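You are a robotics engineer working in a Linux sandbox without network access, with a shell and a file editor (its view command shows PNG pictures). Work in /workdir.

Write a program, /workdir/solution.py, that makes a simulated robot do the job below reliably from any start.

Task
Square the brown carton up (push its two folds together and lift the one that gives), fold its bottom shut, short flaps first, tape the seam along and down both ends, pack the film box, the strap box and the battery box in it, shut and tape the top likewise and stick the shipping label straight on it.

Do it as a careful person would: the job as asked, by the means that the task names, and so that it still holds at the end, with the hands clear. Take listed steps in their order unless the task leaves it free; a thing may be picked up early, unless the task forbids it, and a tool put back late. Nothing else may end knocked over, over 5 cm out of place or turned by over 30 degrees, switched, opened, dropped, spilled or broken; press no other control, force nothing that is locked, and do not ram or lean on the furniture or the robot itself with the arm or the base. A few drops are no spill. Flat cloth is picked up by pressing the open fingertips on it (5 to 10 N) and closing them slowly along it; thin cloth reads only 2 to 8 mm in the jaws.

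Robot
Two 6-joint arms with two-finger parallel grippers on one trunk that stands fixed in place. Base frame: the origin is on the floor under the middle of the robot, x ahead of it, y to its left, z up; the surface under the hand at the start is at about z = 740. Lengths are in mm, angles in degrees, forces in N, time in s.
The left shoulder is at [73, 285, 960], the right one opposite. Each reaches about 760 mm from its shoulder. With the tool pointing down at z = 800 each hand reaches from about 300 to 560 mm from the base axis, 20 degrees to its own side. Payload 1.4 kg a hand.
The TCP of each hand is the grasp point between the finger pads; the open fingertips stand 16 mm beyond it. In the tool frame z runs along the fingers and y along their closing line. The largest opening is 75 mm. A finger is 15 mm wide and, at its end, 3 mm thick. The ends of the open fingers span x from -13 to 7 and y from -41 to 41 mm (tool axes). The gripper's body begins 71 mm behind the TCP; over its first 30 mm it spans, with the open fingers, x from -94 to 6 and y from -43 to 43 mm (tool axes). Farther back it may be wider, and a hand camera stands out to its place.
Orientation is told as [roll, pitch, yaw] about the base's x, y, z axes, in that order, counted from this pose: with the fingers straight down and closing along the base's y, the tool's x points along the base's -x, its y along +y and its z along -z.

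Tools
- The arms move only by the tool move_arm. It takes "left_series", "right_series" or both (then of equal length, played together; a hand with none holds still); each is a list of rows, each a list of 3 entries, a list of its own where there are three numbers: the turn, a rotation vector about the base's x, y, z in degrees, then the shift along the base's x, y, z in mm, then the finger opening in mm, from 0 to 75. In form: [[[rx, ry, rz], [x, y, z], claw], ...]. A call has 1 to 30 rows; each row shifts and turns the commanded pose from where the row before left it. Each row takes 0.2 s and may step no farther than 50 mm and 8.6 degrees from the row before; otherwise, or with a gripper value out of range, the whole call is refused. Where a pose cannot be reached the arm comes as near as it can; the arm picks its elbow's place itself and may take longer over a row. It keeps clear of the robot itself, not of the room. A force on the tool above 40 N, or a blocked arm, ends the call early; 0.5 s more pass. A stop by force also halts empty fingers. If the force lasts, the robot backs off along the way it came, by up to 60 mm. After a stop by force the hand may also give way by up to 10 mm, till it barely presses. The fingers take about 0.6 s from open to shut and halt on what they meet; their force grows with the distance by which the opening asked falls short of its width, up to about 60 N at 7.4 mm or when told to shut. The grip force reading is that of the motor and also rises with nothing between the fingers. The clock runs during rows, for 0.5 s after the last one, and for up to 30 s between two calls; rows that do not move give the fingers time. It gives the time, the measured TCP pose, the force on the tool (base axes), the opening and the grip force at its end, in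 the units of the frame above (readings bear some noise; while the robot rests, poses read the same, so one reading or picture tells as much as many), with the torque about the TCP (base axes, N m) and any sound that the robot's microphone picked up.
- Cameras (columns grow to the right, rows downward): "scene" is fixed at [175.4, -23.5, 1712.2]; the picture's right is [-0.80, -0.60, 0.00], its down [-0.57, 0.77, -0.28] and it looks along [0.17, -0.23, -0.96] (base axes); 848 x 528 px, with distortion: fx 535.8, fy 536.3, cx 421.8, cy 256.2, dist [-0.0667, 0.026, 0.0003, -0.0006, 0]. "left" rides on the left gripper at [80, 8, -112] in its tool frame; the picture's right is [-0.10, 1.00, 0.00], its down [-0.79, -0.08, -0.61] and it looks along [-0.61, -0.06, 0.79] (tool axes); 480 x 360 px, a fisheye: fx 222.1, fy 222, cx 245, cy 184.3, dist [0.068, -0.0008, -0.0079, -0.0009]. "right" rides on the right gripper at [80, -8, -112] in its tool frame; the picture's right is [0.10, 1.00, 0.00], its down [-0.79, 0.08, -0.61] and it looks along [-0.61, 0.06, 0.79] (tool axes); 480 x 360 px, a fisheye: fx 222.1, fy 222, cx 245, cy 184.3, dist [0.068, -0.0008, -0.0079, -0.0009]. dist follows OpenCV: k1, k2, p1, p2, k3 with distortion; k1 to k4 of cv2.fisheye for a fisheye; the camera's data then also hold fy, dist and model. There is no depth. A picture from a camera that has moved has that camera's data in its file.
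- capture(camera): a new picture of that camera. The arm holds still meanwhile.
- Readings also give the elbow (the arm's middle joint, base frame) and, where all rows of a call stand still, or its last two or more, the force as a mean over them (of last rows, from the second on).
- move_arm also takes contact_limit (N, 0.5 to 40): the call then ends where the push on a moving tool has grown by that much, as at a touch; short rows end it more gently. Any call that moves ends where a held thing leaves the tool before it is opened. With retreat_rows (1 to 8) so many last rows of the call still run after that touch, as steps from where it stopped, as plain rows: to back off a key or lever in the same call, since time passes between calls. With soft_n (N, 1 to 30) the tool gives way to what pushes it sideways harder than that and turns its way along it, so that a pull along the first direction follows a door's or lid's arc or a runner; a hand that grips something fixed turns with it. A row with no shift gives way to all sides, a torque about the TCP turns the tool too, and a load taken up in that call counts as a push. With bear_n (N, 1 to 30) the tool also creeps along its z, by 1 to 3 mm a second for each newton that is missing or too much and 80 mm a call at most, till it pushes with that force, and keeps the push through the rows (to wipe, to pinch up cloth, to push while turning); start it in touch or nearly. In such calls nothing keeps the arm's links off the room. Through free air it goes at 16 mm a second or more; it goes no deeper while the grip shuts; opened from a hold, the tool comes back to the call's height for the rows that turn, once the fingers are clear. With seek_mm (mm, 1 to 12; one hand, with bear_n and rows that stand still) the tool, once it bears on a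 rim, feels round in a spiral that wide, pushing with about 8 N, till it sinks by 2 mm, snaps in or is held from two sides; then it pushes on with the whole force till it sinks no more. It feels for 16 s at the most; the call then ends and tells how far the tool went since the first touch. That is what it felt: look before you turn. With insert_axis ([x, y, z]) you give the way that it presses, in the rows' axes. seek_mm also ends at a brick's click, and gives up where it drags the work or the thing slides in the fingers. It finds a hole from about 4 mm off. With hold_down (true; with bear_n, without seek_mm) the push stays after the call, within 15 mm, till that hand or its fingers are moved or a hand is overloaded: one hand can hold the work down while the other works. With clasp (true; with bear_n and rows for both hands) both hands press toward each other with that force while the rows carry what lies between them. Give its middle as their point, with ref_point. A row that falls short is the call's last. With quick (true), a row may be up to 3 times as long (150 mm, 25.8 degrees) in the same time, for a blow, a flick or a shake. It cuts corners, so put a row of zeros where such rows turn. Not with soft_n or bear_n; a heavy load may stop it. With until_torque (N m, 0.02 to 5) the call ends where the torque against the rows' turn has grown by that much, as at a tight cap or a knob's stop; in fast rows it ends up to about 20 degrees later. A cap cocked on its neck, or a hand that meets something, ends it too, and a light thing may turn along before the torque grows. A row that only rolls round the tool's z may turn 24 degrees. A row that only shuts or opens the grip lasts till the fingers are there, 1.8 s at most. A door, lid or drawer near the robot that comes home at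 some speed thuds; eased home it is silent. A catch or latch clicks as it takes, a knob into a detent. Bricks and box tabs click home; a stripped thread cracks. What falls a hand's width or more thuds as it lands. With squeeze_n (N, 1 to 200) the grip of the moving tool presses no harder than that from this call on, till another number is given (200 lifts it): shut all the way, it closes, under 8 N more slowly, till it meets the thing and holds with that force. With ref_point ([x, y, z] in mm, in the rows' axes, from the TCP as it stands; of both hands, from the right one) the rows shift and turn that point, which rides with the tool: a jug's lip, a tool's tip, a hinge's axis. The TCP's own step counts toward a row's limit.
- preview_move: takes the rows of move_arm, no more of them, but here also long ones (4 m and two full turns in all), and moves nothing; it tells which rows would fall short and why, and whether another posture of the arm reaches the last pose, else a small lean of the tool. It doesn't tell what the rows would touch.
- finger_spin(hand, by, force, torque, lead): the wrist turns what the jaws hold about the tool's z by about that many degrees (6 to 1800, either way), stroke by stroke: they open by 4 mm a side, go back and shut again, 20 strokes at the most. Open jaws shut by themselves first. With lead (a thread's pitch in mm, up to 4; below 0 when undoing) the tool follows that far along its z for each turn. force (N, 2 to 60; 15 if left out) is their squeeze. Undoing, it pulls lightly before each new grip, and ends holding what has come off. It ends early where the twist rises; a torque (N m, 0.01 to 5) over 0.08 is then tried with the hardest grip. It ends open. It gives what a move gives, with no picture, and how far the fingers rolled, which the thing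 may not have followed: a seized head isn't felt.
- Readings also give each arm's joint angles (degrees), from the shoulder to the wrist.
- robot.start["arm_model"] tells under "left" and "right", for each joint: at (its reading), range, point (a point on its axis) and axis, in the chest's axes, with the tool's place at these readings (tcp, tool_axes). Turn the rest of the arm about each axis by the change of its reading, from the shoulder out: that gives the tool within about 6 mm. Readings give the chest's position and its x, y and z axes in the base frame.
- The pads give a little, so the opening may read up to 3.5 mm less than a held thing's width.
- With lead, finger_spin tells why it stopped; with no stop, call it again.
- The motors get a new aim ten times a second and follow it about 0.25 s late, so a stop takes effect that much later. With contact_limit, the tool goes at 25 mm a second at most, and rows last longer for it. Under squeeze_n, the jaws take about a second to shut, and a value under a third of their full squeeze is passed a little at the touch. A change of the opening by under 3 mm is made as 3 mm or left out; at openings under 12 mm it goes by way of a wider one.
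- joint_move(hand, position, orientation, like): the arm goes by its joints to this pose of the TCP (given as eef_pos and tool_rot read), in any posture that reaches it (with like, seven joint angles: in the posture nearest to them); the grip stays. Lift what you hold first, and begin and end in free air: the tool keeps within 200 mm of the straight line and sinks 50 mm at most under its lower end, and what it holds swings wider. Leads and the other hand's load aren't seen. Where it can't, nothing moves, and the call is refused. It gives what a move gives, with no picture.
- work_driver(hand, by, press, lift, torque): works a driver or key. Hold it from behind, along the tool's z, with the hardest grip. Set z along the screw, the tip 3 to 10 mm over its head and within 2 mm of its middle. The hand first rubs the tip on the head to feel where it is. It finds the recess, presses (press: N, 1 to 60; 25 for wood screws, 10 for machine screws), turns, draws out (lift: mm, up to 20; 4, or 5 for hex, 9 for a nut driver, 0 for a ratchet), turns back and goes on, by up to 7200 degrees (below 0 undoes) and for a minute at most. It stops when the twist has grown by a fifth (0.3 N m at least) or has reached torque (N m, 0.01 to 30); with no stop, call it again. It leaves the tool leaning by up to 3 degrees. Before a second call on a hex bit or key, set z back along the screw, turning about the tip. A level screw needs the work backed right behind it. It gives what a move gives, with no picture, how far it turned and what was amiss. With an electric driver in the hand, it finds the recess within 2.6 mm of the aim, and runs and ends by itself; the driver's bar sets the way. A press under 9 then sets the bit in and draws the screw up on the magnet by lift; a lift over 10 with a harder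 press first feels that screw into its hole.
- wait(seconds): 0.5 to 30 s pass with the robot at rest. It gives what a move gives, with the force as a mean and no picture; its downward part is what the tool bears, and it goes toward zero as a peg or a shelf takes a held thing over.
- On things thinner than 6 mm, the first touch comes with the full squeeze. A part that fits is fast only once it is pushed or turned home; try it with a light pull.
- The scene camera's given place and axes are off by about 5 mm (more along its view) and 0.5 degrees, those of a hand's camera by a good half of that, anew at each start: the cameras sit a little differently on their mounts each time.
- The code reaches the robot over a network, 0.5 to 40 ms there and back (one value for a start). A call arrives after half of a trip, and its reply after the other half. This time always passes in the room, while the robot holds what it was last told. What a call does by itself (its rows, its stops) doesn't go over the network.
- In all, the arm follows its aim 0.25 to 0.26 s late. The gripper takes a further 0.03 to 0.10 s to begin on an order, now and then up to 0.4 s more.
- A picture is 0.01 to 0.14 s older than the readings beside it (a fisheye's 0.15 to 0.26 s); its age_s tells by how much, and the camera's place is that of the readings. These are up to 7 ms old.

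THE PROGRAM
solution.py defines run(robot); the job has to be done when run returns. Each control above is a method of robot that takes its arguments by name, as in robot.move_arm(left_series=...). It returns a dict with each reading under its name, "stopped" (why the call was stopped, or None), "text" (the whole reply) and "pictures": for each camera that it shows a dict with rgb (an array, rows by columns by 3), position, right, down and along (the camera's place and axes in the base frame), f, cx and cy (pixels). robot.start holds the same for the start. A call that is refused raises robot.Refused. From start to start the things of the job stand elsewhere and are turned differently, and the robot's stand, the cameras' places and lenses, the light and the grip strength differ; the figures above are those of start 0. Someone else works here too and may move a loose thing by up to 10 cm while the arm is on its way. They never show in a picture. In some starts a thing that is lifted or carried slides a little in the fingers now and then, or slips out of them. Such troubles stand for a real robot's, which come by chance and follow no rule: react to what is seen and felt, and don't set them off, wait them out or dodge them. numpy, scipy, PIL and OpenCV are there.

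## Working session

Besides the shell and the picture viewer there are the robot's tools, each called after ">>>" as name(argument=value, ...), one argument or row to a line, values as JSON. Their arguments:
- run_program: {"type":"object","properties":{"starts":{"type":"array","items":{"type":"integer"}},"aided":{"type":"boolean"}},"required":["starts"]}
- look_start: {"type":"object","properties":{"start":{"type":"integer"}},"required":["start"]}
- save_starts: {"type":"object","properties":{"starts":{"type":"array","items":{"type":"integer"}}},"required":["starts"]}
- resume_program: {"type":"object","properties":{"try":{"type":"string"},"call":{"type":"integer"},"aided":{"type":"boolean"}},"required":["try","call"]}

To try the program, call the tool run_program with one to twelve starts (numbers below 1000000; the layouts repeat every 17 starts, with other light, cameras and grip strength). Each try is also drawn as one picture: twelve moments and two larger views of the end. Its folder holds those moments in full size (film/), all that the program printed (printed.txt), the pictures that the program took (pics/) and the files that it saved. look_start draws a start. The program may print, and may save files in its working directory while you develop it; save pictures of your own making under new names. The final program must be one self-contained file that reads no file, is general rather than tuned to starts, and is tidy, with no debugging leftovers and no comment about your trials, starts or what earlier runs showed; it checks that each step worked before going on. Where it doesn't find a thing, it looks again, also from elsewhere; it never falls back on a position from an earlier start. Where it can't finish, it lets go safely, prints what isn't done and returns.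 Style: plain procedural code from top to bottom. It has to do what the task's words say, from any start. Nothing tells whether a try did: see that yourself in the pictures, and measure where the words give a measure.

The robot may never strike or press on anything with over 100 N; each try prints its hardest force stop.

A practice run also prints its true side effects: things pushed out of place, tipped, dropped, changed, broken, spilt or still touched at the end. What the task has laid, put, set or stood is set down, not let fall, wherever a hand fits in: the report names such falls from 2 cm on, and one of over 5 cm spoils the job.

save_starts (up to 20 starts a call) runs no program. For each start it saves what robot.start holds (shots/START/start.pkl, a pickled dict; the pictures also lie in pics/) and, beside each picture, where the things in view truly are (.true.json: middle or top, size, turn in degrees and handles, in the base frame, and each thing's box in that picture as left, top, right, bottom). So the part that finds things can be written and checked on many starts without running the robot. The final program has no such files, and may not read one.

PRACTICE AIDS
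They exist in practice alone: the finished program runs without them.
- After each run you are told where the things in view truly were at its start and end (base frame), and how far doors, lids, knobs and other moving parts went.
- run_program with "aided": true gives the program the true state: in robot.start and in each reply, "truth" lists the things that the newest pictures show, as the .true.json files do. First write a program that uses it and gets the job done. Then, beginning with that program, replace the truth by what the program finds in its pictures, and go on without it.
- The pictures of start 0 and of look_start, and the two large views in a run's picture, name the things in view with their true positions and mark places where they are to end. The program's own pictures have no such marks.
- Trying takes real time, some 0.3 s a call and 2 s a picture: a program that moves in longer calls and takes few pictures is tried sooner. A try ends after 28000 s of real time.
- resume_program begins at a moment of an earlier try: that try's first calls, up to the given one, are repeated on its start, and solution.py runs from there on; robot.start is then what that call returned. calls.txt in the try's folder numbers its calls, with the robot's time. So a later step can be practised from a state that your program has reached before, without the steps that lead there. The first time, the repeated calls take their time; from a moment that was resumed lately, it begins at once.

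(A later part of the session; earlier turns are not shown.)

View /workdir/runs/116_start231/film.png

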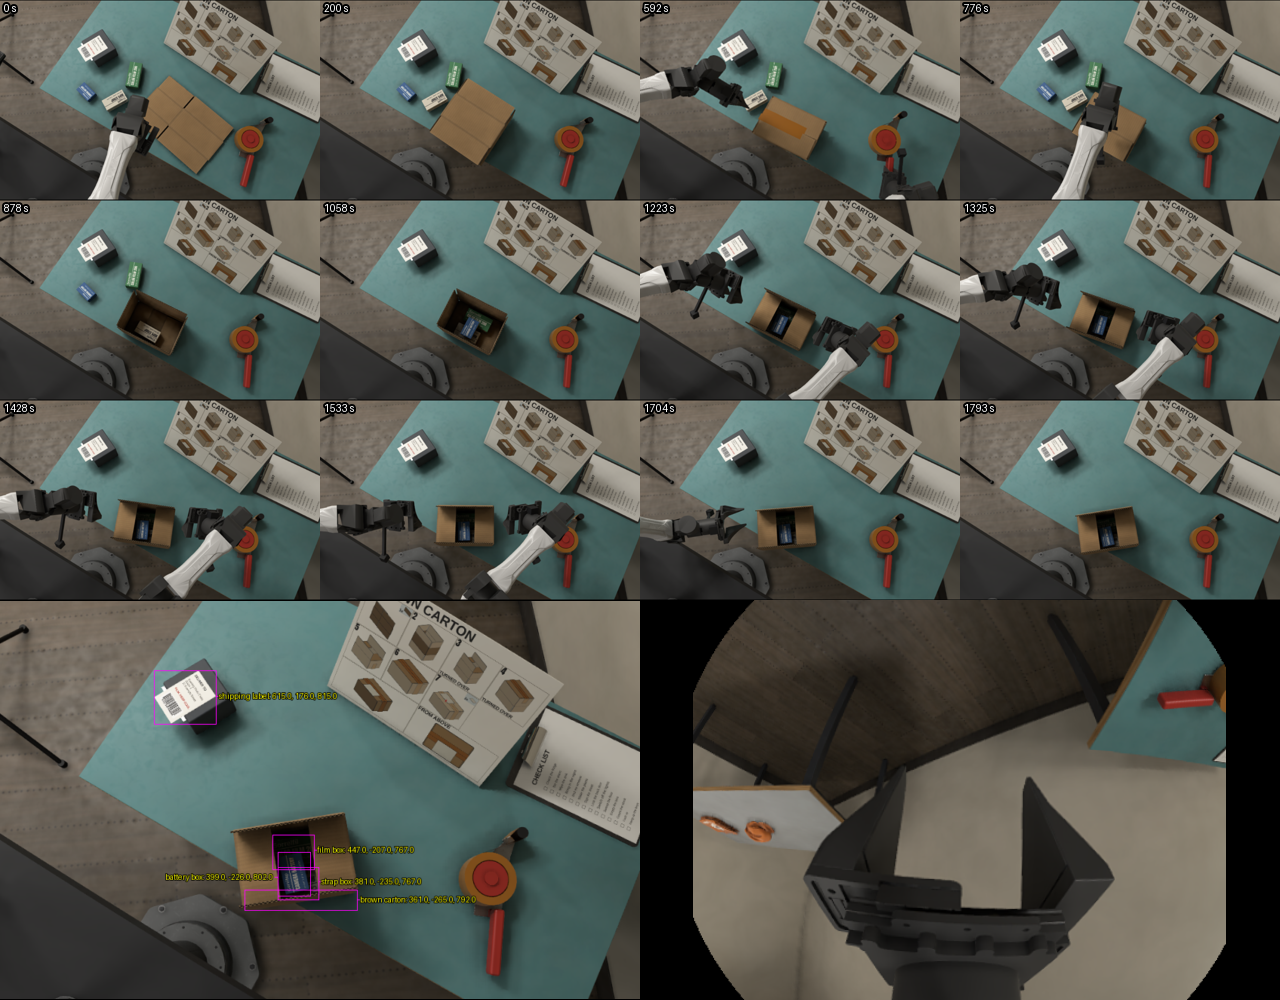

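View /workdir/runs/116_start232/film.png

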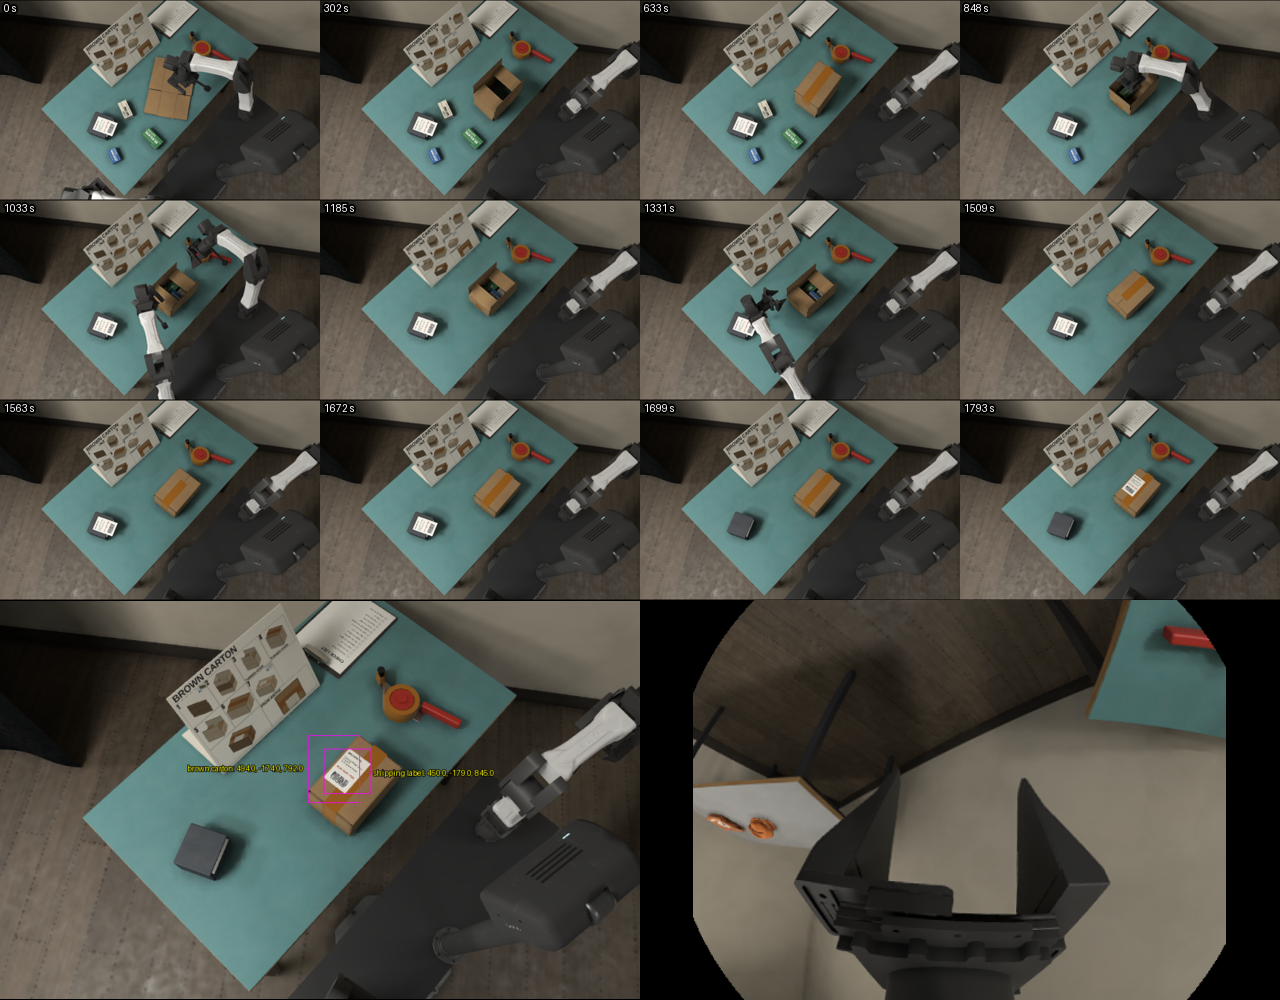

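```bash
cd /workdir/w; sed -n 1,420p job.py
```

```text
from see import *  # DEV
from dbg import *  # DEV


# ------------------------------------------------------------------ looking round
GLANCES = {'left': [((330, -30, 910), (0, -40, -120)), ((390, 90, 980), (30, -10, -40)),
                    ((430, 170, 900), (-30, -50, 0)), ((420, 230, 920), (-50, 30, 30)),
                    ((350, -240, 950), (-40, 30, 30))],
           'right': [((480, -360, 900), (-50, -40, 110)), ((320, -190, 930), (-10, 20, 110)),
                     ((400, -450, 940), (-10, 0, 20)), ((380, -290, 920), (50, 30, -70)),
                     ((410, 20, 980), (20, -20, -60))]}


def outward(h, heading, radius, z, lean):
    """A hand at this heading and radius from its arm's base, its fingers leaning outward."""
    return eased(h, at(vec(60, 300 * SIDE[h], z) + Rz(heading) @ vec(radius, 0, 0), rpy(0, -lean, heading)))


def parking(h, eye):
    """The heading and radius at which an arm hides least of the work from the scene camera."""
    work = np.vstack([block(range(300, 601, 50), range(-650, 301, 50), (760,)),
                      block(range(300, 551, 25), range(-425, -49, 25), (745, 950))])
    rays = (work - eye) / np.linalg.norm(work - eye, axis=1, keepdims=True)

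    def hidden(way):
        P = np.vstack([links(h, ik(h, *way[:2])[0])[0][1:5], way[0]])
        balls = np.vstack([np.linspace(a, b, 6) for a, b in zip(P, P[1:])]) - eye
        return np.sum(np.linalg.norm(np.cross(rays[:, None], balls), axis=2).min(1) < 85)

    headings = SIDE[h] * vec(100, 80, 120, 60, 40, 20, 0, -20, -40)
    return min(product(headings, (260, 190)), key=lambda p: hidden(outward(h, *p, 1070, 25)))


def park(*hands):
    ways = {h: outward(h, *S.parking[h], 1070, 25) for h in hands or HANDS}
    ways = {h: way for h, way in ways.items() if np.linalg.norm(S.aim[h][0] - way[0]) > 1}
    if ways:
        travel(**ways)
        for h in ways: np.linalg.norm(lag(h)) > 12 and print('PARKLAG', h, I(lag(h)))  # DEV


def glance(h):
    move(rest=2, **{h: S.aim[h]})
    return take(h)


def views(*spots):
    """The scene camera's picture, then one from a hand over each of the spots."""
    park()
    yield take('scene')
    for h, spot in spots:
        travel(**{h: outward(h, azimuth(h, spot), 230, 1070, 18)})
        pic = glance(h)
        park(h)
        yield pic


def without(pic, name):
    """The picture with a thing blanked out, if its place is known."""
    if name not in S.things:
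        return pic
    mask = np.zeros(pic['tones'].shape[:2])
    for solid in chain(*[solids for colour, solids in SHAPES[name][S.lies[name]]]):
        cv2.fillConvexPoly(mask, cv2.convexHull(project(pic, frame_of(S.things[name])(solid)).astype(np.int32)), 1)
    return dict(pic, tones=np.where(cv2.dilate(mask, np.ones((11, 11)))[..., None], np.float32(9), pic['tones']))


def spot(pic, name, lie, near, reach, turn):
    """Locates a loose thing. The label is hidden from the search for the box that has its colour."""
    return locate(without(pic, 'label') if name == 'strap box' else pic, SHAPES[name][lie], near, reach, turn)


def find(*names):
    """Looks for loose things all over the table, and notes where and how they lie."""
    best = dict.fromkeys(names, 0.38)
    spots = [('left', (480, 100)), ('right', (460, -560)), ('right', (480, -100)), ('left', (480, 400))]
    for pic in views(*(spots[1:2] + spots if names == ('tape gun',) else spots)):
        for name in [name for name in names if best[name] < 0.64]:
            turn = 90 if name in BOXES else 180
            fits = {lie: spot(pic, name, lie, vec(480, -150, 0), 550, turn) for lie in SHAPES[name]}
            lie, (place, quality) = max(fits.items(), key=lambda f: f[1][1])
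            if place[0] < S.edge or name in BOXES and np.hypot(*(place - S.things.get(name, place))[:2]) > 250:
                quality -= 0.2
            versus(name, place, quality, pic, lie * (lie != 'face up'))  # DEV
            contradicts = best[name] > 0.38 and lie != S.lies[name]
            if quality > best[name] + 0.15 * contradicts:
                best[name], S.things[name], S.lies[name] = quality, place, lie
        if min(best.values()) >= 0.64:
            return
    for name in names:
        check(best[name] > 0.38, 'the %s is nowhere to be seen' % name)


def still_there(h, name):
    """Looks at a thing from the hand that is about to take it, or else from afar, and notes where it is now.
    It is still there if it is where it was expected, or where the last such look showed it."""
    expected, way, pic = S.things[name], S.aim[h], glance(h)
    place, quality = spot(pic, name, S.lies[name], expected, 120, 36)
    versus(name, place, quality, pic)  # DEV
    if quality > 0.35:
        S.things[name] = place
    else:
        find(name)
        travel(**{h: way})
    known, S.glanced[name] = (expected, S.glanced.get(name, expected)), S.things[name]
    return any((abs(S.things[name] - p) < (15, 15, 10)).all() for p in known)


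def bare(pic):
    """The part of the carton's outline in which the picture shows bare table."""
    z, radius = extent(S.shape)
    view = plan_view(pic, vec(*S.carton[:2], z), radius * 1.5 + 70, 2)
    return coloured(view['tones'], 'table')[paint(view, S.shape, S.carton) > 0].mean()


def see_carton(shapes):
    """Finds the carton again, and tells the key of the shape that suits it best.
    If another shape suits nearly as well in another place, a second view decides. The hands' cameras see it
    too obliquely to place it well, so the scene camera has the last word on that."""
    pics = (without(pic, 'tape gun') for pic in views(('right', S.carton), ('left', S.carton)))
    fits, scene = [(0.45, None, None)], next(pics)
    for pic in chain([scene], pics):
        for reach, turn in ((40, 12), (220, 48)):
            if fits[0][0] < 0.74:
                fits += [(*locate(pic, shape, S.carton, reach, turn)[::-1], key) for key, shape in shapes.items()]
                fits.sort(key=lambda f: -f[0])
        if fits[0][2] is not None: versus('carton', fits[0][1], fits[0][0], pic, fits[0][2], shapes)  # DEV
        if fits[0][0] > (0.7 if len(shapes) > 1 else 0.55):
            break
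    quality, place, key = fits[0]
    check(key is not None, 'the carton is not to be seen as it should be')
    rivals = [f for f in fits if f[2] is not None and f[0] > quality - 0.08]
    if any(f[2] != key and np.hypot(*(f[1] - place)[:2]) > 15 for f in rivals):
        pic = next(pics, scene)
        print('   rivals', [(f[2], round(f[0], 2), round(fit(pic, shapes[f[2]], f[1], ())[1], 2)) for f in rivals])  # DEV
        quality, place, key = max(rivals, key=lambda f: f[0] + fit(pic, shapes[f[2]], f[1], ())[1])
    from_above, quality = fit(scene, shapes[key], place)
    S.carton, S.shape = from_above if quality > 0.25 else place, shapes[key]
    if abs(S.carton - place).max() > 3: print('   refined', I(S.carton), round(quality, 2))  # DEV
    S.bare = bare(scene)
    return key


def see_standing():
    see_carton({'standing': standing_carton(S.hinge, **S.flaps)})


def approach(**ways):
    """Brings hands close to the carton, and makes sure that it is still in its place."""
    travel(**ways)
    more = bare(without(take('scene'), 'tape gun')) - S.bare
    if more > 0.015: print('   bare', round(S.bare, 3), round(more, 3))  # DEV
    check(more < 0.04, 'the carton has moved')


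def packed():
    return not any(name in S.things for name in BOXES)


def holds(h, low, high):
    return low < width(h) < high


def lag(h):
    """How far the fingertips are from where they are meant to be."""
    return fingertips(h) - S.aim[h][0] - 16 * S.aim[h][1][:, 2]


def survey():
    """Calibrates arms and cameras on the flat carton and the table's edges."""
    S.parking = {h: parking(h, np.array(S.robot.start['pictures']['scene']['position'])) for h in HANDS}
    S.errors = {name: np.zeros(len(spread)) for name, spread in SPREAD.items()}
    for _ in range(2):
        see_carton({0: FLAT_CARTON})
    pics, before = [take('scene')], S.carton
    S.height = 940
    for h, ways in GLANCES.items():
        for p, angles in ways:
            travel(**{h: at(p, rpy(*angles), claw=0)})
            pics.append(glance(h))
        park(h)
    S.height = 1010
    see_carton({0: FLAT_CARTON})
    check(abs(S.carton - before).max() < 3, 'the carton has moved')
    marks, disagreement = calibrate(pics, np.r_[before, table_edges(pics[0])])
    print('calibration', marks, disagreement)  # DEV
    S.carton, S.edge = marks[:3], marks[3]
    for h in HANDS:
        S.aim[h] = (*pose(h), np.zeros(6), None)
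    check(disagreement < 1, 'the cameras do not agree')


def find_things():
    find('label', 'tape gun', *BOXES)
    S.gun_home = S.things['tape gun']


# ------------------------------------------------------------------ keeping clear
# The low and the high corner of each thing's outline, and its height.
BOUNDS = {name: (-size[:2] / 2, size[:2] / 2, size[2]) for name, (colour, size) in BOXES.items()}
BOUNDS.update({'tape gun': ((-152, -60), (150, 62), 56), 'label': ((-57, -60), (85, 60), 75),
               'carton': ((-HALF_WIDTH, -HALF_LENGTH), (HALF_WIDTH, HALF_LENGTH), 181)})


def hand_balls(claw):
    """Balls (x, y, z, radius) that cover a hand, in its tool axes."""
    finger = (-3, 8, 6), (-15, -25, 10), (-35, -55, 18)
    fingers = [(x, s * (claw / 2 + 2), z, r) for x, z, r in finger for s in (1, -1)]
    body = [(x, y, -88, 18) for x in (-78, -44, -10) for y in (-27, 27)] + [(-44, 0, -130, 40), (-44, 0, -166, 45)]
    return np.array(fingers + body + [(40, 0, -122, 8), (80, 0, -112, 20)])


def room(points, radii=0, handled='carton'):
    """The least distance of these balls from the things on the table, but for the one that is handled."""
    least = 200
    for name, place in dict(S.things, carton=S.carton).items():
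        if name != handled:
            low, high, height = BOUNDS[name]
            local = (points - vec(*place[:2], TABLE)) @ Rz(place[2])
            beyond = local - np.clip(local, (*low, 0), (*high, height))
            least = min(least, (np.linalg.norm(beyond, axis=1) - radii).min())
    return least


def off_trunk(way):
    """By how many mm a hand keeps clear of the robot's trunk."""
    balls = hand_balls(0)
    x, y, z = (way[0] + balls[:, :3] @ way[1].T).T
    return np.max([x - balls[:, 3] - 172, abs(y) - 330, z - 1000], axis=0).min()


def leeway(h, way, handled='carton'):
    """How freely a hand takes up a waypoint: mm from things, or the like from the ends of its joints."""
    q, degrees = ik(h, *way[:2])
    balls = hand_balls(75 if way[3] is None else way[3])
    points = np.vstack([way[0] + balls[:, :3] @ way[1].T, links(h, q)[0][3]])
    return min(room(points, np.r_[balls[:, 3], 48], handled), 2 * degrees + 6, off_trunk(way))


# ------------------------------------------------------------------ squaring the carton up
def backstop(place, push=0, down=0, up=0, lean=26):
    """The shut left fingers on the table, as a stop for the fold that stays down."""
    Z, p = Rz(place[2]), frame_of(place, TABLE)(-15, 120 + up * lean / 130, 1 + up)
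    return eased('left', tip(p, Z @ rpy(-lean, -15), Z @ vec(0, -push, -down), 0), place[2])


def lifter(place, angle, push=0, out=0, up=0):
    """The shut right fingers against the fold that gives, when the side walls are at that angle."""
    Z, dip, lead = Rz(place[2]), angle * 0.6, np.interp(angle, (2, 10, 60, 75), (-2, 6, 6, 1))
    p = frame_of(place, TABLE)(-15, -109 - 150 * cos(angle) - out, 150 * sin(angle) + lead + up)
    R = Z @ rpy(np.interp(angle, (30, 75), (7, -5)), -15 - angle / 10)
    return eased('right', tip(p, R, Z @ vec(0, cos(dip), -sin(dip)) * push, 0), place[2])


def astride(place, angle, roll, up, across=0, claw=50):
    """The open right fingers astride the upper right fold."""
    R = Rz(place[2]) @ rpy(roll, -15)
    drop = claw * R[2, 1]
    y = -110 - 150 * cos(angle) + min(drop * cos(angle) / sin(angle), 10) + across
    p = frame_of(place, TABLE)(-15, y, 8 + 150 * sin(angle) - drop + up)
    return eased('right', tip(p, R, claw=claw, side=-claw / 2), place[2])


def squaring_place():
    """Where the flat carton lies clear of the other things, with both hands reaching its folds."""
    outline = np.vstack([block((-126, 126), np.linspace(-260, 110, 12), (0,)),
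                         block(np.linspace(-126, 126, 9), (-260, 110), (0,))])

    def merit(place):
        W = frame_of(place, TABLE)
        ways = [('left', backstop(place)), ('right', lifter(place, 2, out=20)),
                ('right', by_flap(W(-51, 0, 156), place[2], 35))]
        free = min(room(W(outline)) - 25, *[leeway(h, way) for h, way in ways], 12)
        return free - abs(place[1] + 150) / 40 - abs(place[2]) / 8

    x = np.clip(S.edge + 270, 420, 445)
    return max((vec(x, y, yaw) for y in range(-100, -330, -10) for yaw in range(-20, 21, 5)), key=merit)


def slide_flat_carton(goal):
    """Presses the open right fingertips on the flat carton and draws it to the goal."""
    a, b = [frame_of(place, 750)(np.clip(310 - S.carton[0], 0, 40), -75, 0) for place in (S.carton, goal)]
    turn = goal[2] - S.carton[2]
    start = eased('right', tip(a, rpy(0, -8, azimuth('right', a) - turn / 2), claw=75))[1]
    drag = unit(b - a + 1e-3) * 4
    approach(right=eased('right', tip(a + 50 * UP, start, claw=75)))
    move(speed=12, rest=2, right=[tip(a, start), tip(a, start, -9 * UP)])
    move(speed=15, turn=3, rest=2, right=[tip(a, start, drag - 9 * UP), tip(b, Rz(turn) @ start, drag - 9 * UP)])
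    show('right')  # DEV
    move(speed=15, right=tip(b + 50 * UP, Rz(turn) @ start))
    S.carton = goal


def raise_fold(place):
    """Pushes the two folds together and lifts the one that gives. If the whole carton tilts instead, pushes harder.
    In a narrow gap the left fingers come down more upright."""
    lean = max((26, 18, 10), key=lambda angle: min(leeway('left', backstop(place, lean=angle)), 13))
    approach(left=backstop(place, up=55, lean=lean), right=lifter(place, 2, out=22, up=55))
    move(speed=12, left=backstop(place, up=14, lean=lean), right=lifter(place, 2, out=20, up=14))
    move(speed=3, rest=2, left=backstop(place, lean=lean), right=lifter(place, 2, out=20))
    print('lean', lean); show()  # DEV
    move(speed=6, turn=3, rest=2, left=[backstop(place, 3.5, 4, lean=lean), backstop(place, 7, 5)],
         right=[lifter(place, 2, 5), lifter(place, 2, 10)])
    show()  # DEV
    check(np.linalg.norm(fingertips('left') - fingertips('right')) > 335, 'it slips from between the fingers')
    for hardest in (26, 30, 33):
        for angle, push in ((2, hardest), (10, hardest), (20, 16), (30, 12), (45, 8), (55, 7)):
            with suppress(Trouble):
                move(speed=6, turn=3, rest=1,
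                     left=backstop(place, 0.7 * push, 3 + push / 5), right=lifter(place, angle, push))
            if angle in (10, 55): show()  # DEV
        if (fingertips('right') - S.aim['right'][0]) @ Rz(place[2])[:, 1] > -15:
            move(speed=6, turn=3, rest=3, left=backstop(place, 3, 4), right=lifter(place, 75, 5))
            move(speed=12, right=[lifter(place, 55), lifter(place, 35), lifter(place, 25, out=30, up=10)])
            return
        move(speed=8, rest=1, right=[lifter(place, 25, 8), lifter(place, 2, 5)])
    raise Trouble('the fold does not give')


def fold_over(place):
    """Folds the tube far over the other way and holds it there, so that it springs back to square."""
    W, Z = frame_of(place, TABLE), Rz(place[2])
    move(speed=20, right=[shifted('right', 70 * UP), astride(place, 25, 35, 75, -22, 72)])
    move(speed=12, rest=1, right=astride(place, 25, 35, 0, -22, 72))
    stages = (30, 35, 3, 0), (45, 35, 8, 10), (60, 32, 12, 15), (75, 30, 12, 15), (90, 30, 3, 15), (102, 28, -10, 10)
    move(speed=10, rest=1, right=[astride(place, *stage) for stage in stages])
    move(speed=15, left=[eased('left', tip(W(-30, 200, 110), Z @ rpy(-40, -15))),
                         eased('left', tip(W(-80, 330, 170), Z @ rpy(-20, -15)))])
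    stages = (115, 25, -12, 5), (130, 20, -12), (135, 15, -20)
    move(speed=8, rest=1, right=[astride(place, *stage) for stage in stages])
    wait(25)
    show('right'); shot('135')  # DEV
    stages = (130, 15, 5), (115, 15, 10, -5), (100, 15, 15, -10), (80, 25, 25, -25), (70, 25, 70, -45)
    move(speed=10, right=[astride(place, *stage) for stage in stages])


def square_up():
    shapes = {0: FLAT_CARTON, **{angle: lying_carton(angle) for angle in (20, 35, 50, 70, 80, 85, 90, 95, 100)}}
    goal, S.angle = squaring_place(), see_carton(shapes)
    print('squaring place', goal)  # DEV
    for _ in range(3):
        if S.angle == 0 and (abs(S.carton - goal) > (15, 12, 6)).any():
            slide_flat_carton(goal)
            S.angle = see_carton(shapes)
    if S.angle == 0:
        raise_fold(S.carton)
    elif S.angle < 80:
        approach(left=backstop(S.carton, up=55), right=astride(S.carton, 25, 35, 75, -22, 72))
        move(speed=5, rest=1, left=[backstop(S.carton), backstop(S.carton, 3, 4)])
    if S.angle < 80:
        fold_over(S.carton)
        S.angle = see_carton(shapes)
    check(S.angle >= 80, 'it does not stay open')


def by_flap(hinge, yaw, slope, bend=None, claw=None):
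    """The right hand on the long flap that has this hinge; at slope 90 it comes from above."""
    Q = Rz(yaw) @ Ry(slope)
    p = hinge - Rz(yaw) @ Ry(slope if bend is None else bend) @ vec(54, 0, 0)
    return at(p, frame(Q @ Rz(20)[:, 0], y=Q @ UP), claw=claw)


def stand_up():
    """Lifts the tube by its near upper flap and stands it on its far end."""
    S.hinge, S.flaps = BOTTOM_UP, dict(far=0, near=0, short=0)
    shapes = {'lying': lying_carton(S.angle), 'standing': standing_carton(S.hinge)}
    if see_carton(shapes) == 'standing':
        return
    find(*BOXES)
    S.work = goal = work_place()
    yaw = S.carton[2]
    print('work place', goal)  # DEV
    hinge = frame_of(S.carton, TABLE)(-51, -75 * cos(S.angle), 6 + 150 * sin(S.angle))
    way = by_flap(hinge, yaw, 35, 0, 75)
    approach(right=at(way[0] - 60 * way[1][:, 2] + 20 * UP, way[1], claw=75))
    move(speed=15, rest=1, right=way)
    for claw, bend, up in ((40, 5, 0), (24, 15, 4), (14, 25, 6), (0, 35, 8)):
        with suppress(Trouble):
            move(rest=1, right=by_flap(hinge + up * UP, yaw, 35, bend, claw))
    grip(right=0)
    show('right')  # DEV
    check(holds('right', 1, 10), 'the flap is not in the fingers')

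    def tilted(angle, up):
        foot = vec(goal[0] - HALF_WIDTH, goal[1], TABLE + up)
        return eased('right', by_flap(foot + Ry(angle) @ vec(TABLE - BOTTOM_UP, 0, 156), 0, 80), 0)

    S.height = 1070
    move(speed=15, turn=4, rest=2, right=[by_flap(hinge + 70 * UP, yaw, 55), tilted(68, 25)])
    S.carton = goal
    move(speed=10, rest=2, right=[tilted(69, -4), tilted(78, -4), tilted(88, -4)])
    show('right'); shot('stand')  # DEV
    grip(right=40)
    move(right=eased('right', shifted('right', -60 * S.aim['right'][1][:, 2])))
    check(see_carton(shapes) == 'standing', 'it has fallen back')


# ------------------------------------------------------------------ folding the flaps
def at_short_flap(h, place, inward, up, lean, claw=75, push=(0, 0)):
    """The inner of the open fingers at a short flap, the outer one outside its wall. It pushes inward and down."""
    p = frame_of(place, S.hinge - 4)(-10, SIDE[h] * (110 - inward), up)
    force, inner = -Rz(place[2]) @ vec(0, SIDE[h] * push[0], push[1]), -SIDE[h] * (claw / 2 + 2)
    ways = [eased(h, tip(p, rpy(-SIDE[h] * (lean + more), -20, place[2]), force, claw, inner), place[2])
            for more in (0, 5, 10, 15)]
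    return next((way for way in ways if margin(h, way) > 4), ways[-1])


def fold_short_flaps():
    """Folds both in at once, and squeezes them toward their walls so far that they spring back to level.
    A flap that a packed box stops early is held for longer, so that it springs back less."""
    def both(*stages, hands=HANDS):
        return together(*[{h: at_short_flap(h, S.carton, *stage) for h in hands} for stage in stages])

    def arc(angle, lean):
        return 54 * sin(angle), 54 * cos(angle), lean, 75, (1 + angle / 30) * vec(cos(angle), sin(angle))

    see_standing()
    approach(**{h: at_short_flap(h, S.carton, -30, 100, 25) for h in HANDS})
    move(speed=15, **both((-25, 55, 25)))
    move(speed=10, **both((-5, 54, 25), arc(20, 25), arc(45, 25), arc(70, 20), arc(95, 15), (40, -35, 12, 75, (0, 2))))
```

```bash
cd /workdir/w; sed -n 420,860p job.py
```

```text
    move(speed=10, **both((-5, 54, 25), arc(20, 25), arc(45, 25), arc(70, 20), arc(95, 15), (40, -35, 12, 75, (0, 2))))
    show(); shot('arc')  # DEV
    move(speed=8, rest=2, options=dict(squeeze_n=16), **both((35, -38, 10, 50, (0, 2)), (20, -36, 8, 20, (0, 2))))
    wait(6)
    show(); shot('short')  # DEV
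    astride_walls = lag('left')[1] - lag('right')[1] < 18
    squeezed = all(holds(h, 10, 46 if packed() else 27) and lag(h)[2] < 20 for h in HANDS)
    stopped = [h for h in HANDS if packed() and width(h) > 28]
    for hands in ([h for h in HANDS if h not in stopped], stopped):
        if hands is stopped and stopped:
            wait(30)
            show(); shot('held')  # DEV
        if hands:
            stages = (35, -30, 12, 60), (38, 10, 15), (20, 50, 20), (-10, 110, 25)
            move(speed=15, options=dict(squeeze_n=200), **both(*stages, hands=hands))
    check(astride_walls and squeezed, 'they do not go down far enough')
    S.flaps['short'] = 90


def at_long_flap(place, side, angle, out=0, down=0, claw=None):
    """The left hand at the left corner of the far (side 1) or near long flap, folded in by that angle."""
    Q = Rz(place[2]) @ Ry(-side * angle)
    R = Q @ frame((0, -cos(8), -sin(8)), x=(0, sin(8), -cos(8)))
    corner = frame_of(place, S.hinge)(side * 77, 0, 0) + Q @ vec(0, 100, 58)
    return at(corner - out * R[:, 2], R, push=-down * UP, claw=claw)


def fold_long_flap(flap, side):
    """Takes a long flap by its corner and rolls it down. It springs back by less than half the way."""
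    see_standing()
    approach(left=at_long_flap(S.carton, side, S.flaps[flap], 60, claw=60))
    move(speed=15, rest=1, left=at_long_flap(S.carton, side, S.flaps[flap]))
    grip(3, left=0)
    check(holds('left', 1, 7), 'it is not in the fingers')
    for angle in (35, 55, 68, 80):
        if angle > S.flaps[flap] and np.linalg.norm(lag('left')) < 14:
            move(speed=15, turn=5, left=at_long_flap(S.carton, side, angle, down=2 + angle / 25))
            S.flaps[flap] = 0.57 * angle
    show('left'); shot('down')  # DEV
    folded = np.linalg.norm(lag('left')) < 14
    if folded:
        wait(6)
    move(speed=15, turn=5, left=at_long_flap(S.carton, side, S.flaps[flap] + 4, down=1))
    grip(2, left=25)
    move(speed=20, left=at_long_flap(S.carton, side, S.flaps[flap] + 4, 60))
    if not folded and flap == 'far':
        fold_short_flaps()
    check(folded, 'it jams on the short flaps')


# ------------------------------------------------------------------ taping
GUN_LEAN = 15


def gun_point(along, left):
    """A point of the gun, in the axes of the hand that holds it."""
    return vec((along + 60) * cos(GUN_LEAN), -(left + 17), (along + 60) * sin(GUN_LEAN))


def at_handle(place, up=0, claw=None):
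    """The right hand on the handle of the lying gun, in the grip for taping."""
    u = Rz(place[2])[:, 0]
    return at(frame_of(place, HANDLE + up)(-60, -17, 0), frame(u * sin(GUN_LEAN) - UP * cos(GUN_LEAN), x=u), claw=claw)


def over_gun(place, claw=None):
    p, R = at_handle(place, 120)[:2]
    inward = Rz(azimuth('right', p)) @ vec(-10, 0, 0)
    ways = [at(p + k * inward, R, claw=claw) for k in range(5)]
    return next((way for way in ways if margin('right', way) > 4), ways[-1])


def gun_reach(place):
    return min(margin('right', at_handle(place, up)) for up in (0, 70))


def swivelled(place):
    """The gun's place once the closing jaws have turned it about its handle as far as the wrist needs."""
    handle = frame_of(place)(-60, -17, 0)
    places = [vec(*(handle - Rz(yaw) @ vec(-60, -17, 0))[:2], yaw) for yaw in place[2] + np.arange(16)]
    return next((p for p in places if gun_reach(p) > 1.5), max(places, key=gun_reach))


def handy(place):
    """The nearest place toward the right arm's base at which the gun is in easy reach."""
    places = [place - Rz(azimuth('right', place)) @ vec(inward, 0, 0) for inward in range(0, 140, 10)]
    return next((p for p in places if gun_reach(swivelled(p)) > 1.5 and np.hypot(*(p[:2] - (60, -300))) < 570), place)


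def tip_gun_over():
    """Takes a gun that stands on its edge by its handle, and tips it until it comes to lie flat."""
    def ways(turn, lean, roll):
        side = np.sign(roll)
        edge, stages = vec(0, -24 * side, 0), ((roll, 0, 80), (roll, 0, 0), (45 * side, 30, 0), (50 * side, 50, 0))
        return [at(frame_of(place, TABLE + up)(edge + Rx(tipped * side) @ (handle - edge)),
                   Rz(place[2]) @ Rx(rolled) @ Ry(-lean) @ rpy(0, 0, turn)) for rolled, tipped, up in stages]

    def merit(how):
        lying = frame_of(place, TABLE + 25)(20, -80 * np.sign(how[2]), 0)
        free = min(room(lying[None], 50, 'tape gun'), lying[0] - S.edge, 15)
        reach = min(leeway('right', way, 'tape gun') for way in ways(*how))
        return min(free, reach) - abs(how[1]) / 10 - abs(how[2]) / 20

    place, corners = S.things['tape gun'], SHAPES['tape gun'][S.lies['tape gun']][1][1][0]
    handle = 0.3 * corners[:4].mean(0) + 0.7 * corners[4:].mean(0) - TABLE * UP
    how = max(product((0, 180), (-15, 0, 20, 40), (-45, -25, -10, 10, 25, 45)), key=merit)
    print('tip gun', how, round(merit(how)))  # DEV
    check(merit(how) > -20, 'the tape gun is out of reach')
    above, down, *tipping = ways(*how)
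    travel(right=at(*above[:2], claw=75))
    move(speed=15, rest=1, right=down)
    grip(4, right=0)
    show('right'); rel('edge')  # DEV
    move(speed=10, turn=4, rest=2, right=tipping)
    show('right'); rel('tipped')  # DEV
    grip(4, right=75)
    move(speed=15, right=eased('right', shifted('right', 30 * UP - 70 * S.aim['right'][1][:, 2])))


def draw_gun_nearer():
    """Draws the shut fingers across the handle of a gun that lies far off, toward the arm's base."""
    def way(outside, z):
        p = frame_of(place, z)(-80, outside * np.copysign(1, sin(azimuth('right', place) - place[2])), 0)
        return eased('right', tip(p, rpy(0, 0, azimuth('right', p)), claw=0))

    place = S.things['tape gun']
    check(leeway('right', way(60, 757), 'tape gun') > -5, 'the tape gun is out of reach')
    travel(right=way(60, 757))
    move(speed=8, rest=3, right=way(-70, 757))
    move(right=way(-70, 900))


def across_handle(place, turn, along, left, z, lean=0, claw=None):
    """The right hand across the gun's handle, leaning along it as far as its reach asks."""
    R = Rz(place[2]) @ Ry(-lean) @ rpy(0, 0, turn)
    outward = place[2] + 180 * (cos(place[2] - azimuth('right', place)) < 0)
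    return eased('right', at(frame_of(place, z)(along, left, 0), R, claw=claw), outward)


def fetch_gun_back(goal):
    """Lifts a gun that has fallen, lets it swing down in loose fingers, and lays it face up near the goal."""
    def taking(turn, up=0, claw=None):
        return across_handle(S.things['tape gun'], turn, -92, 17 if face_down else -17, 763 + up, claw=claw)

    def laying(turn, more):
        stages = (20, 1000, 55), (20, 945, 55), (-35, 900, 45), (-75, 835, 25), (-92, HANDLE, 5), (-92, 880, 5)
        return [across_handle(goal + (0, -2 * more, more), turn + 180 * face_down, along, -17, z, lean)
                for along, z, lean in stages]

    def merit(how):
        ways = taking(how[0]), taking(how[0], 110), *laying(*how)
        return min(*[leeway('right', way, 'tape gun') for way in ways], 12) - how[1] / 20

    face_down = S.lies['tape gun'] == 'face down'
    turn, more = max(((turn, more) for turn in (0, 180) for more in range(0, 50, 10)), key=merit)
    print('fetch gun', face_down, turn, more, round(merit((turn, more))))  # DEV
    if merit((turn, more)) < -10:
        return draw_gun_nearer()
    travel(right=taking(turn, 110, 75))
    check(still_there('right', 'tape gun'), 'the tape gun has moved')
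    move(speed=15, rest=1, right=taking(turn))
    move(rest=7, options=dict(squeeze_n=18), right=taking(turn, claw=0))
    check(holds('right', 18, 30), 'the tape gun is not in the fingers')
    S.load['right'] = (5, vec(0, 0, 100))
    yaws = S.things['tape gun'][2] + turn, goal[2] + more + turn + 180 * face_down
    hanging = [at((285, -510, 998), rpy(0, 0, yaw)) for yaw in yaws]
    move(speed=12, turn=4, swing=True, rest=2, right=[taking(turn, 110), hanging[0]])
    rel('hang')  # DEV
    move(rest=5, options=dict(squeeze_n=200), right=hanging[0])
    move(speed=15, turn=5, swing=True, right=[hanging[1], laying(turn, more)[0]])
    rel('over')  # DEV
    S.load['right'] = None
    move(speed=10, turn=4, rest=1, right=laying(turn, more)[1:-1])
    rel('laid')  # DEV
    grip(3, right=60)
    move(speed=20, right=laying(turn, more)[-1])


def over_handle(place, up=0, claw=None):
    """The right hand on the gun's handle the other way round than for taping, which reaches farther."""
    return eased('right', at(frame_of(place, HANDLE + up)(-50, -17, 0), rpy(0, -5, place[2]), claw=claw), place[2])


def slide_gun(goal):
    travel(right=over_handle(S.things['tape gun'], 110, 75))
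    check(still_there('right', 'tape gun'), 'the tape gun has moved')
    place = S.things['tape gun']
    move(speed=15, rest=1, right=over_handle(place))
    grip(4, right=0)
    move(speed=10, turn=3, rest=2, right=[over_handle(place, 10), over_handle(goal, 10), over_handle(goal)])
    grip(3, right=60)
    move(speed=20, right=over_handle(goal, 120))


def shift_gun(goal):
    """Brings the gun to lie face up at the goal, wherever and however it lies now."""
    for _ in range(5):
        find('tape gun')
        place, lie = S.things['tape gun'], S.lies['tape gun']
        off = abs(place - goal) if lie == 'face up' else np.full(3, np.inf)
        S.gun_astray = (off > (20, 20, 10)).any()
        if not S.gun_astray:
            return
        if (off < (160, 160, 55)).all() and margin('right', over_handle(place)) > -1:
            slide_gun(goal)
        elif lie in ('face up', 'face down'):
            fetch_gun_back(goal)
        else:
            tip_gun_over()
    raise Trouble('the tape gun does not lie as it should')


def hub_breadth():
    """How many pixels broad the right camera sees the red hub of the gun in its hand."""
    tones = glance('right')['tones'][:100]
    return (tones[..., 0] + tones[..., 1] / 2 > 0.68).sum(1).max()


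def carry_gun(*ways, speed=30):
    move(speed=speed, swing=True, right=list(ways))
    breadth = hub_breadth()
    if abs(breadth - S.hub) > 3: print('   hub', S.hub, breadth)  # DEV
    check(abs(breadth - S.hub) < 0.055 * S.hub, 'the tape gun has slid in the fingers')


def take_gun():
    before = S.things['tape gun']
    travel(right=over_gun(swivelled(before), 75))
    if not still_there('right', 'tape gun'):
        S.gun_home, S.gun_astray = S.gun_home + S.things['tape gun'] - before, True
        raise Trouble('the tape gun has been moved')
    place = S.things['tape gun'] = swivelled(S.things['tape gun'])
    move(speed=15, rest=1, right=[at_handle(place, 50), at_handle(place)])
    grip(4, right=0)
    grip(3, right=0)
    show('right')  # DEV
    S.gun_astray = True
    check(holds('right', 18, 27), 'the tape gun is not in the fingers')
    S.hub, S.load['right'] = hub_breadth(), (5, gun_point(18, -3))


def put_gun_down():
    place = S.things['tape gun']
    check(holds('right', 18, 27), 'the tape gun has slipped out')
    move(swing=True, right=over_gun(place))
    move(speed=15, rest=1, right=[at_handle(place, 60), at_handle(place, 12)])
    S.load['right'] = None
    move(speed=8, rest=1, right=at_handle(place))
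    grip(3, right=60)
    move(speed=20, right=[at_handle(place, 60), over_gun(place)])


def at_roller(place, y, up, slope, push=0, down=0):
    """The gun's roller on the line of the seam; at slope 90 its handle points straight up."""
    t = Rz(place[2])[:, 1]
    u, v = -cos(slope) * t - sin(slope) * UP, cos(slope) * UP - sin(slope) * t
    R = frame(u * sin(GUN_LEAN) - np.cross(u, v) * cos(GUN_LEAN), x=u)
    return at(frame_of(place, S.hinge + 2)(0, y, up), R, gun_point(138, -48), push * t - down * UP)


def on_ridge(place, up, down=0, claw=75):
    """The open left fingers astride the long flaps."""
    way = tip(frame_of(place, S.hinge + 2)(0, 75, up), rpy(0, -46, place[2] - 78), -down * UP, claw)
    return eased('left', way, place[2] - 78)


def brace(place, push=0, out=0, up=0):
    """The shut left fingers against the left wall, where they take up the roller's push."""
    p = frame_of(place, S.hinge - 18)(0, HALF_LENGTH + out, up)
    return tip(p, rpy(0, -60, place[2] - 90), Rz(place[2]) @ vec(0, -push, 0), 0)


def roller_place():
    """Where the roller is, in the carton's axes and from the middle of the seam."""
    p, R = pose('right')
    return (p + R @ gun_point(138, -48) - frame_of(S.carton, S.hinge + 2)(0, 0, 0)) @ Rz(S.carton[2])


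def unwound():
    """How often the tape has been heard coming off its roll."""
    return ' '.join(S.heard).count('rip')


def snapped():
    return 'snap' in ' '.join(S.heard)


def roll(*stages, braced=False):
    """Takes the roller through these stages. If braced, the left hand pushes back as hard as the roller pushes."""
    ways = dict(right=[at_roller(S.carton, *stage) for stage in stages])
    if braced:
        ways['left'] = [brace(S.carton, stage[3]) for stage in stages]
    move(speed=8, rest=1, **ways)
    print(' roller', I(roller_place()), I(S.reply['right_wrist_force']), width('right'), unwound(), 'left', I(lag('left')), round(np.linalg.norm(S.sent['right'][0] - read_pose('right')[0])))  # DEV


def roll_along_seam():
    """Rolls the tape on past the middle of the seam, and pulls it off against the blade."""
    check(roller_place()[2] > 0, 'the roller has missed the top')
    before = unwound()
    roll((35, 12.5, 90, 1, 6))
    shot('taped')  # DEV
    check(unwound() > before + 1, 'the tape does not stick on the seam')
    check(not snapped(), 'the tape has torn')
    stages = (35, 14, 118, 0, 3), (20, 60, 120), (-150, 110, 105)
    move(speed=12, right=[at_roller(S.carton, *stage) for stage in stages])
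    print('heard', S.heard)  # DEV
    check(snapped(), 'the tape has not been cut off')


def tack_seam():
    """While the left hand holds the long flaps down, joins them with a first strip."""
    place, S.heard = S.carton, []
    approach(left=on_ridge(place, 75))
    weight = 62 / softness('left', on_ridge(place, 6), UP)
    move(speed=8, rest=2, left=[on_ridge(place, *stage) for stage in ((50,), (25, 5, 70), (6, weight, 62))])
    show('left'); shot('hold')  # DEV
    carry_gun(at_roller(place, -150, 110, 105))
    move(speed=15, right=at_roller(place, -90, 30, 90))
    roll((-90, 12, 90, 0, 3), (-90, 12, 90, 0, 6.5))
    roll_along_seam()
    move(speed=12, left=[on_ridge(place, 8, 2, 62), on_ridge(place, 75)])


def lay_strip():
    """While the left hand backs the carton, tapes up its right end and on along the seam."""
    place, S.heard = S.carton, []
    approach(left=brace(place, 0, 30, 70))
    carry_gun(at_roller(place, -190, 60, 100))
    move(speed=15, left=brace(place, 0, 20), right=at_roller(place, -150, -40, 108))
    roll(*[(-126, -43, 108, push) for push in (0, 2, 3.5, 5, 6)], braced=True)
    roll((-126, -30, 106, 6, -1))
    z = -30 - roller_place()[2]
    roll((-126, z - 8, 104, 6, -1))
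    check(unwound(), 'the tape does not stick on the wall')
    y = roller_place()[1]
    roll((y, z - 6, 102, 1, -1), (y + 1, z + 18, 97, 1, -1), (y + 7, z + 20, 95, 1, -1), braced=True)
    y += 7 + np.clip(y + 24 - roller_place()[1], -8, 20)
    roll((y, z + 20, 92, 1, -1), (y, 12, 90, 1, 3), (y, 12, 90, 1, 6.5))
    roll_along_seam()
    move(speed=15, left=[brace(place, 0, 20), brace(place, 0, 30, 70)])


def tape_end():
    """Tapes the carton's right end and that half of its seam, and puts the gun back."""
    if S.gun_astray:
        shift_gun(handy(S.gun_home))
    see_standing()
    take_gun()
    try:
        carry_gun(at_handle(S.things['tape gun'], 60), over_gun(S.things['tape gun']), speed=15)
        if S.flaps['near'] < 90:
            tack_seam()
        lay_strip()
    except Trouble:
        if np.linalg.norm(roller_place()) < 200:
            away = [at_roller(S.carton, roller_place()[1] - 15, 60, 105), at_roller(S.carton, -150, 110, 105)]
            move(speed=12, left=shifted('left', 0), right=away)
        raise
    finally:
        put_gun_down()
    S.flaps.update(far=90, near=90)
    S.gun_astray = False


def pushers(place, half, lever, out=0, up=0):
    """A shut hand on the carton's far side and one on its near side, set to turn it clockwise."""
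    Z, middle = Rz(place[2]), vec(*place[:2], S.hinge - 33 + up)
    arm = Z @ vec(half + out, -lever, 0)
    ways = [eased('left', tip(middle - arm, rpy(0, -52, place[2] / 9 - 66 - k) @ Rz(k - 45 - place[2] / 2), claw=0))
            for k in range(0, 25, 2)]
    return dict(left=next((way for way in ways if off_trunk(way) > 15), ways[-1]),
                right=eased('right', at(middle + arm, Z @ DOWN, (7, 0, 16), claw=0)))


def turn_quarter(done, half, lever):
    """Turns the carton on by a quarter, from a yaw of about -done."""
    goal = S.work - (0, 0, done + 90)
    see_standing()
    if S.carton[2] - goal[2] > 35:
        start = S.carton + (0, 0, done)
        end = vec(*np.clip(goal, start - 25, start + 25)[:2], -90)
        approach(**pushers(start, half, lever, 25, 70))
        S.carton = (start + end) / 2 - (0, 0, done)
        way = [pushers(place, half, lever) for place in np.linspace(start, end, 7)]
        move(speed=12, rest=1, **together(pushers(start, half, lever, 25), *way))
        show(); shot('spun')  # DEV
        move(speed=15, **together(pushers(end, half, lever, 25), pushers(end, half, lever, 25, 80)))
        S.carton = end - (0, 0, done)
        see_standing()
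    check(S.carton[2] - goal[2] < 35, 'it has not turned')
    stand_at(goal)
    S.carton = S.carton + (0, 0, 2 * done)


# ------------------------------------------------------------------ moving it and turning it over
def clasp(h, middle, yaw, pitch, dip, half, push=0):
    """The shut fingers against the wall on their side, half a carton's breadth from its middle."""
    outside = Rz(yaw) @ vec(0, SIDE[h], 0)
    R = Rz(yaw) @ Ry(pitch) @ frame(vec(0, -SIDE[h] * cos(dip), -sin(dip)), x=(-1, 0, 0))
    return tip(middle + (half + 2) * outside, R, -push * outside, 0)


def carry_clasped(path, half, push):
    """Both hands clasp the carton and go through a row of middles, yaws and tilts."""
    def freedom(h, pitch, dip):
        return min(leeway(h, clasp(h, middle, yaw, pitch + tilt, dip, half + 10)) for middle, yaw, tilt in path)

    def both(middle, yaw, tilt, out=0, push=0):
        return {h: clasp(h, middle, yaw, pitch + tilt, dip, half + out, push) for h, (pitch, dip) in holding.items()}

    postures = [(pitch, dip) for pitch in range(-90, 30, 5) for dip in (35, 45, 55)]
    holding = {h: max(postures, key=lambda posture: freedom(h, *posture)) for h in HANDS}
    push = min(push, *[66 / softness(h, way, vec(0, 1, 0)) for h, way in both(*path[0]).items()])
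    print('clasp', holding, I([freedom(h, *holding[h]) for h in HANDS]), round(push, 1))  # DEV
    (middle, yaw, tilt), (end, last_yaw, last_tilt) = path[0], path[-1]
    approach(**both(middle + 60 * UP, yaw, last_tilt / 6, 45))
    move(speed=15, **both(*path[0], 25))
    move(speed=8, rest=2, **together(both(*path[0]), both(*path[0], 0, push)))
    pivot(path[0])  # DEV
    move(speed=10, turn=4, rest=4, **together(*[both(*stage, 0, push) for stage in path[1:-1]]))
    pivot(path[-2])  # DEV
    move(speed=8, rest=1, **both(*path[-1], 0, push))
    pivot(path[-1]); shot('carried')  # DEV
    move(speed=8, rest=1, **together(both(*path[-1], 0, 2), both(*path[-1], 25)))
    move(speed=20, **both(end + 50 * UP, last_yaw, last_tilt * 2 / 3, 60))


def astray(goal):
    return (abs(S.carton - goal) > (24, 24, 10)).any()


def slide_to(goal, z):
    """Slides the carton to a goal at which it stands lengthwise or crosswise, holding it at height z."""
    path = [(vec(x, y, z), yaw - goal[2], 0) for x, y, yaw in np.linspace(S.carton, goal, 4)]
    carry_clasped(path, HALF_WIDTH if goal[2] % 180 else HALF_LENGTH, 8.5)
    S.carton = goal


def stand_at(goal):
    if astray(goal):
```

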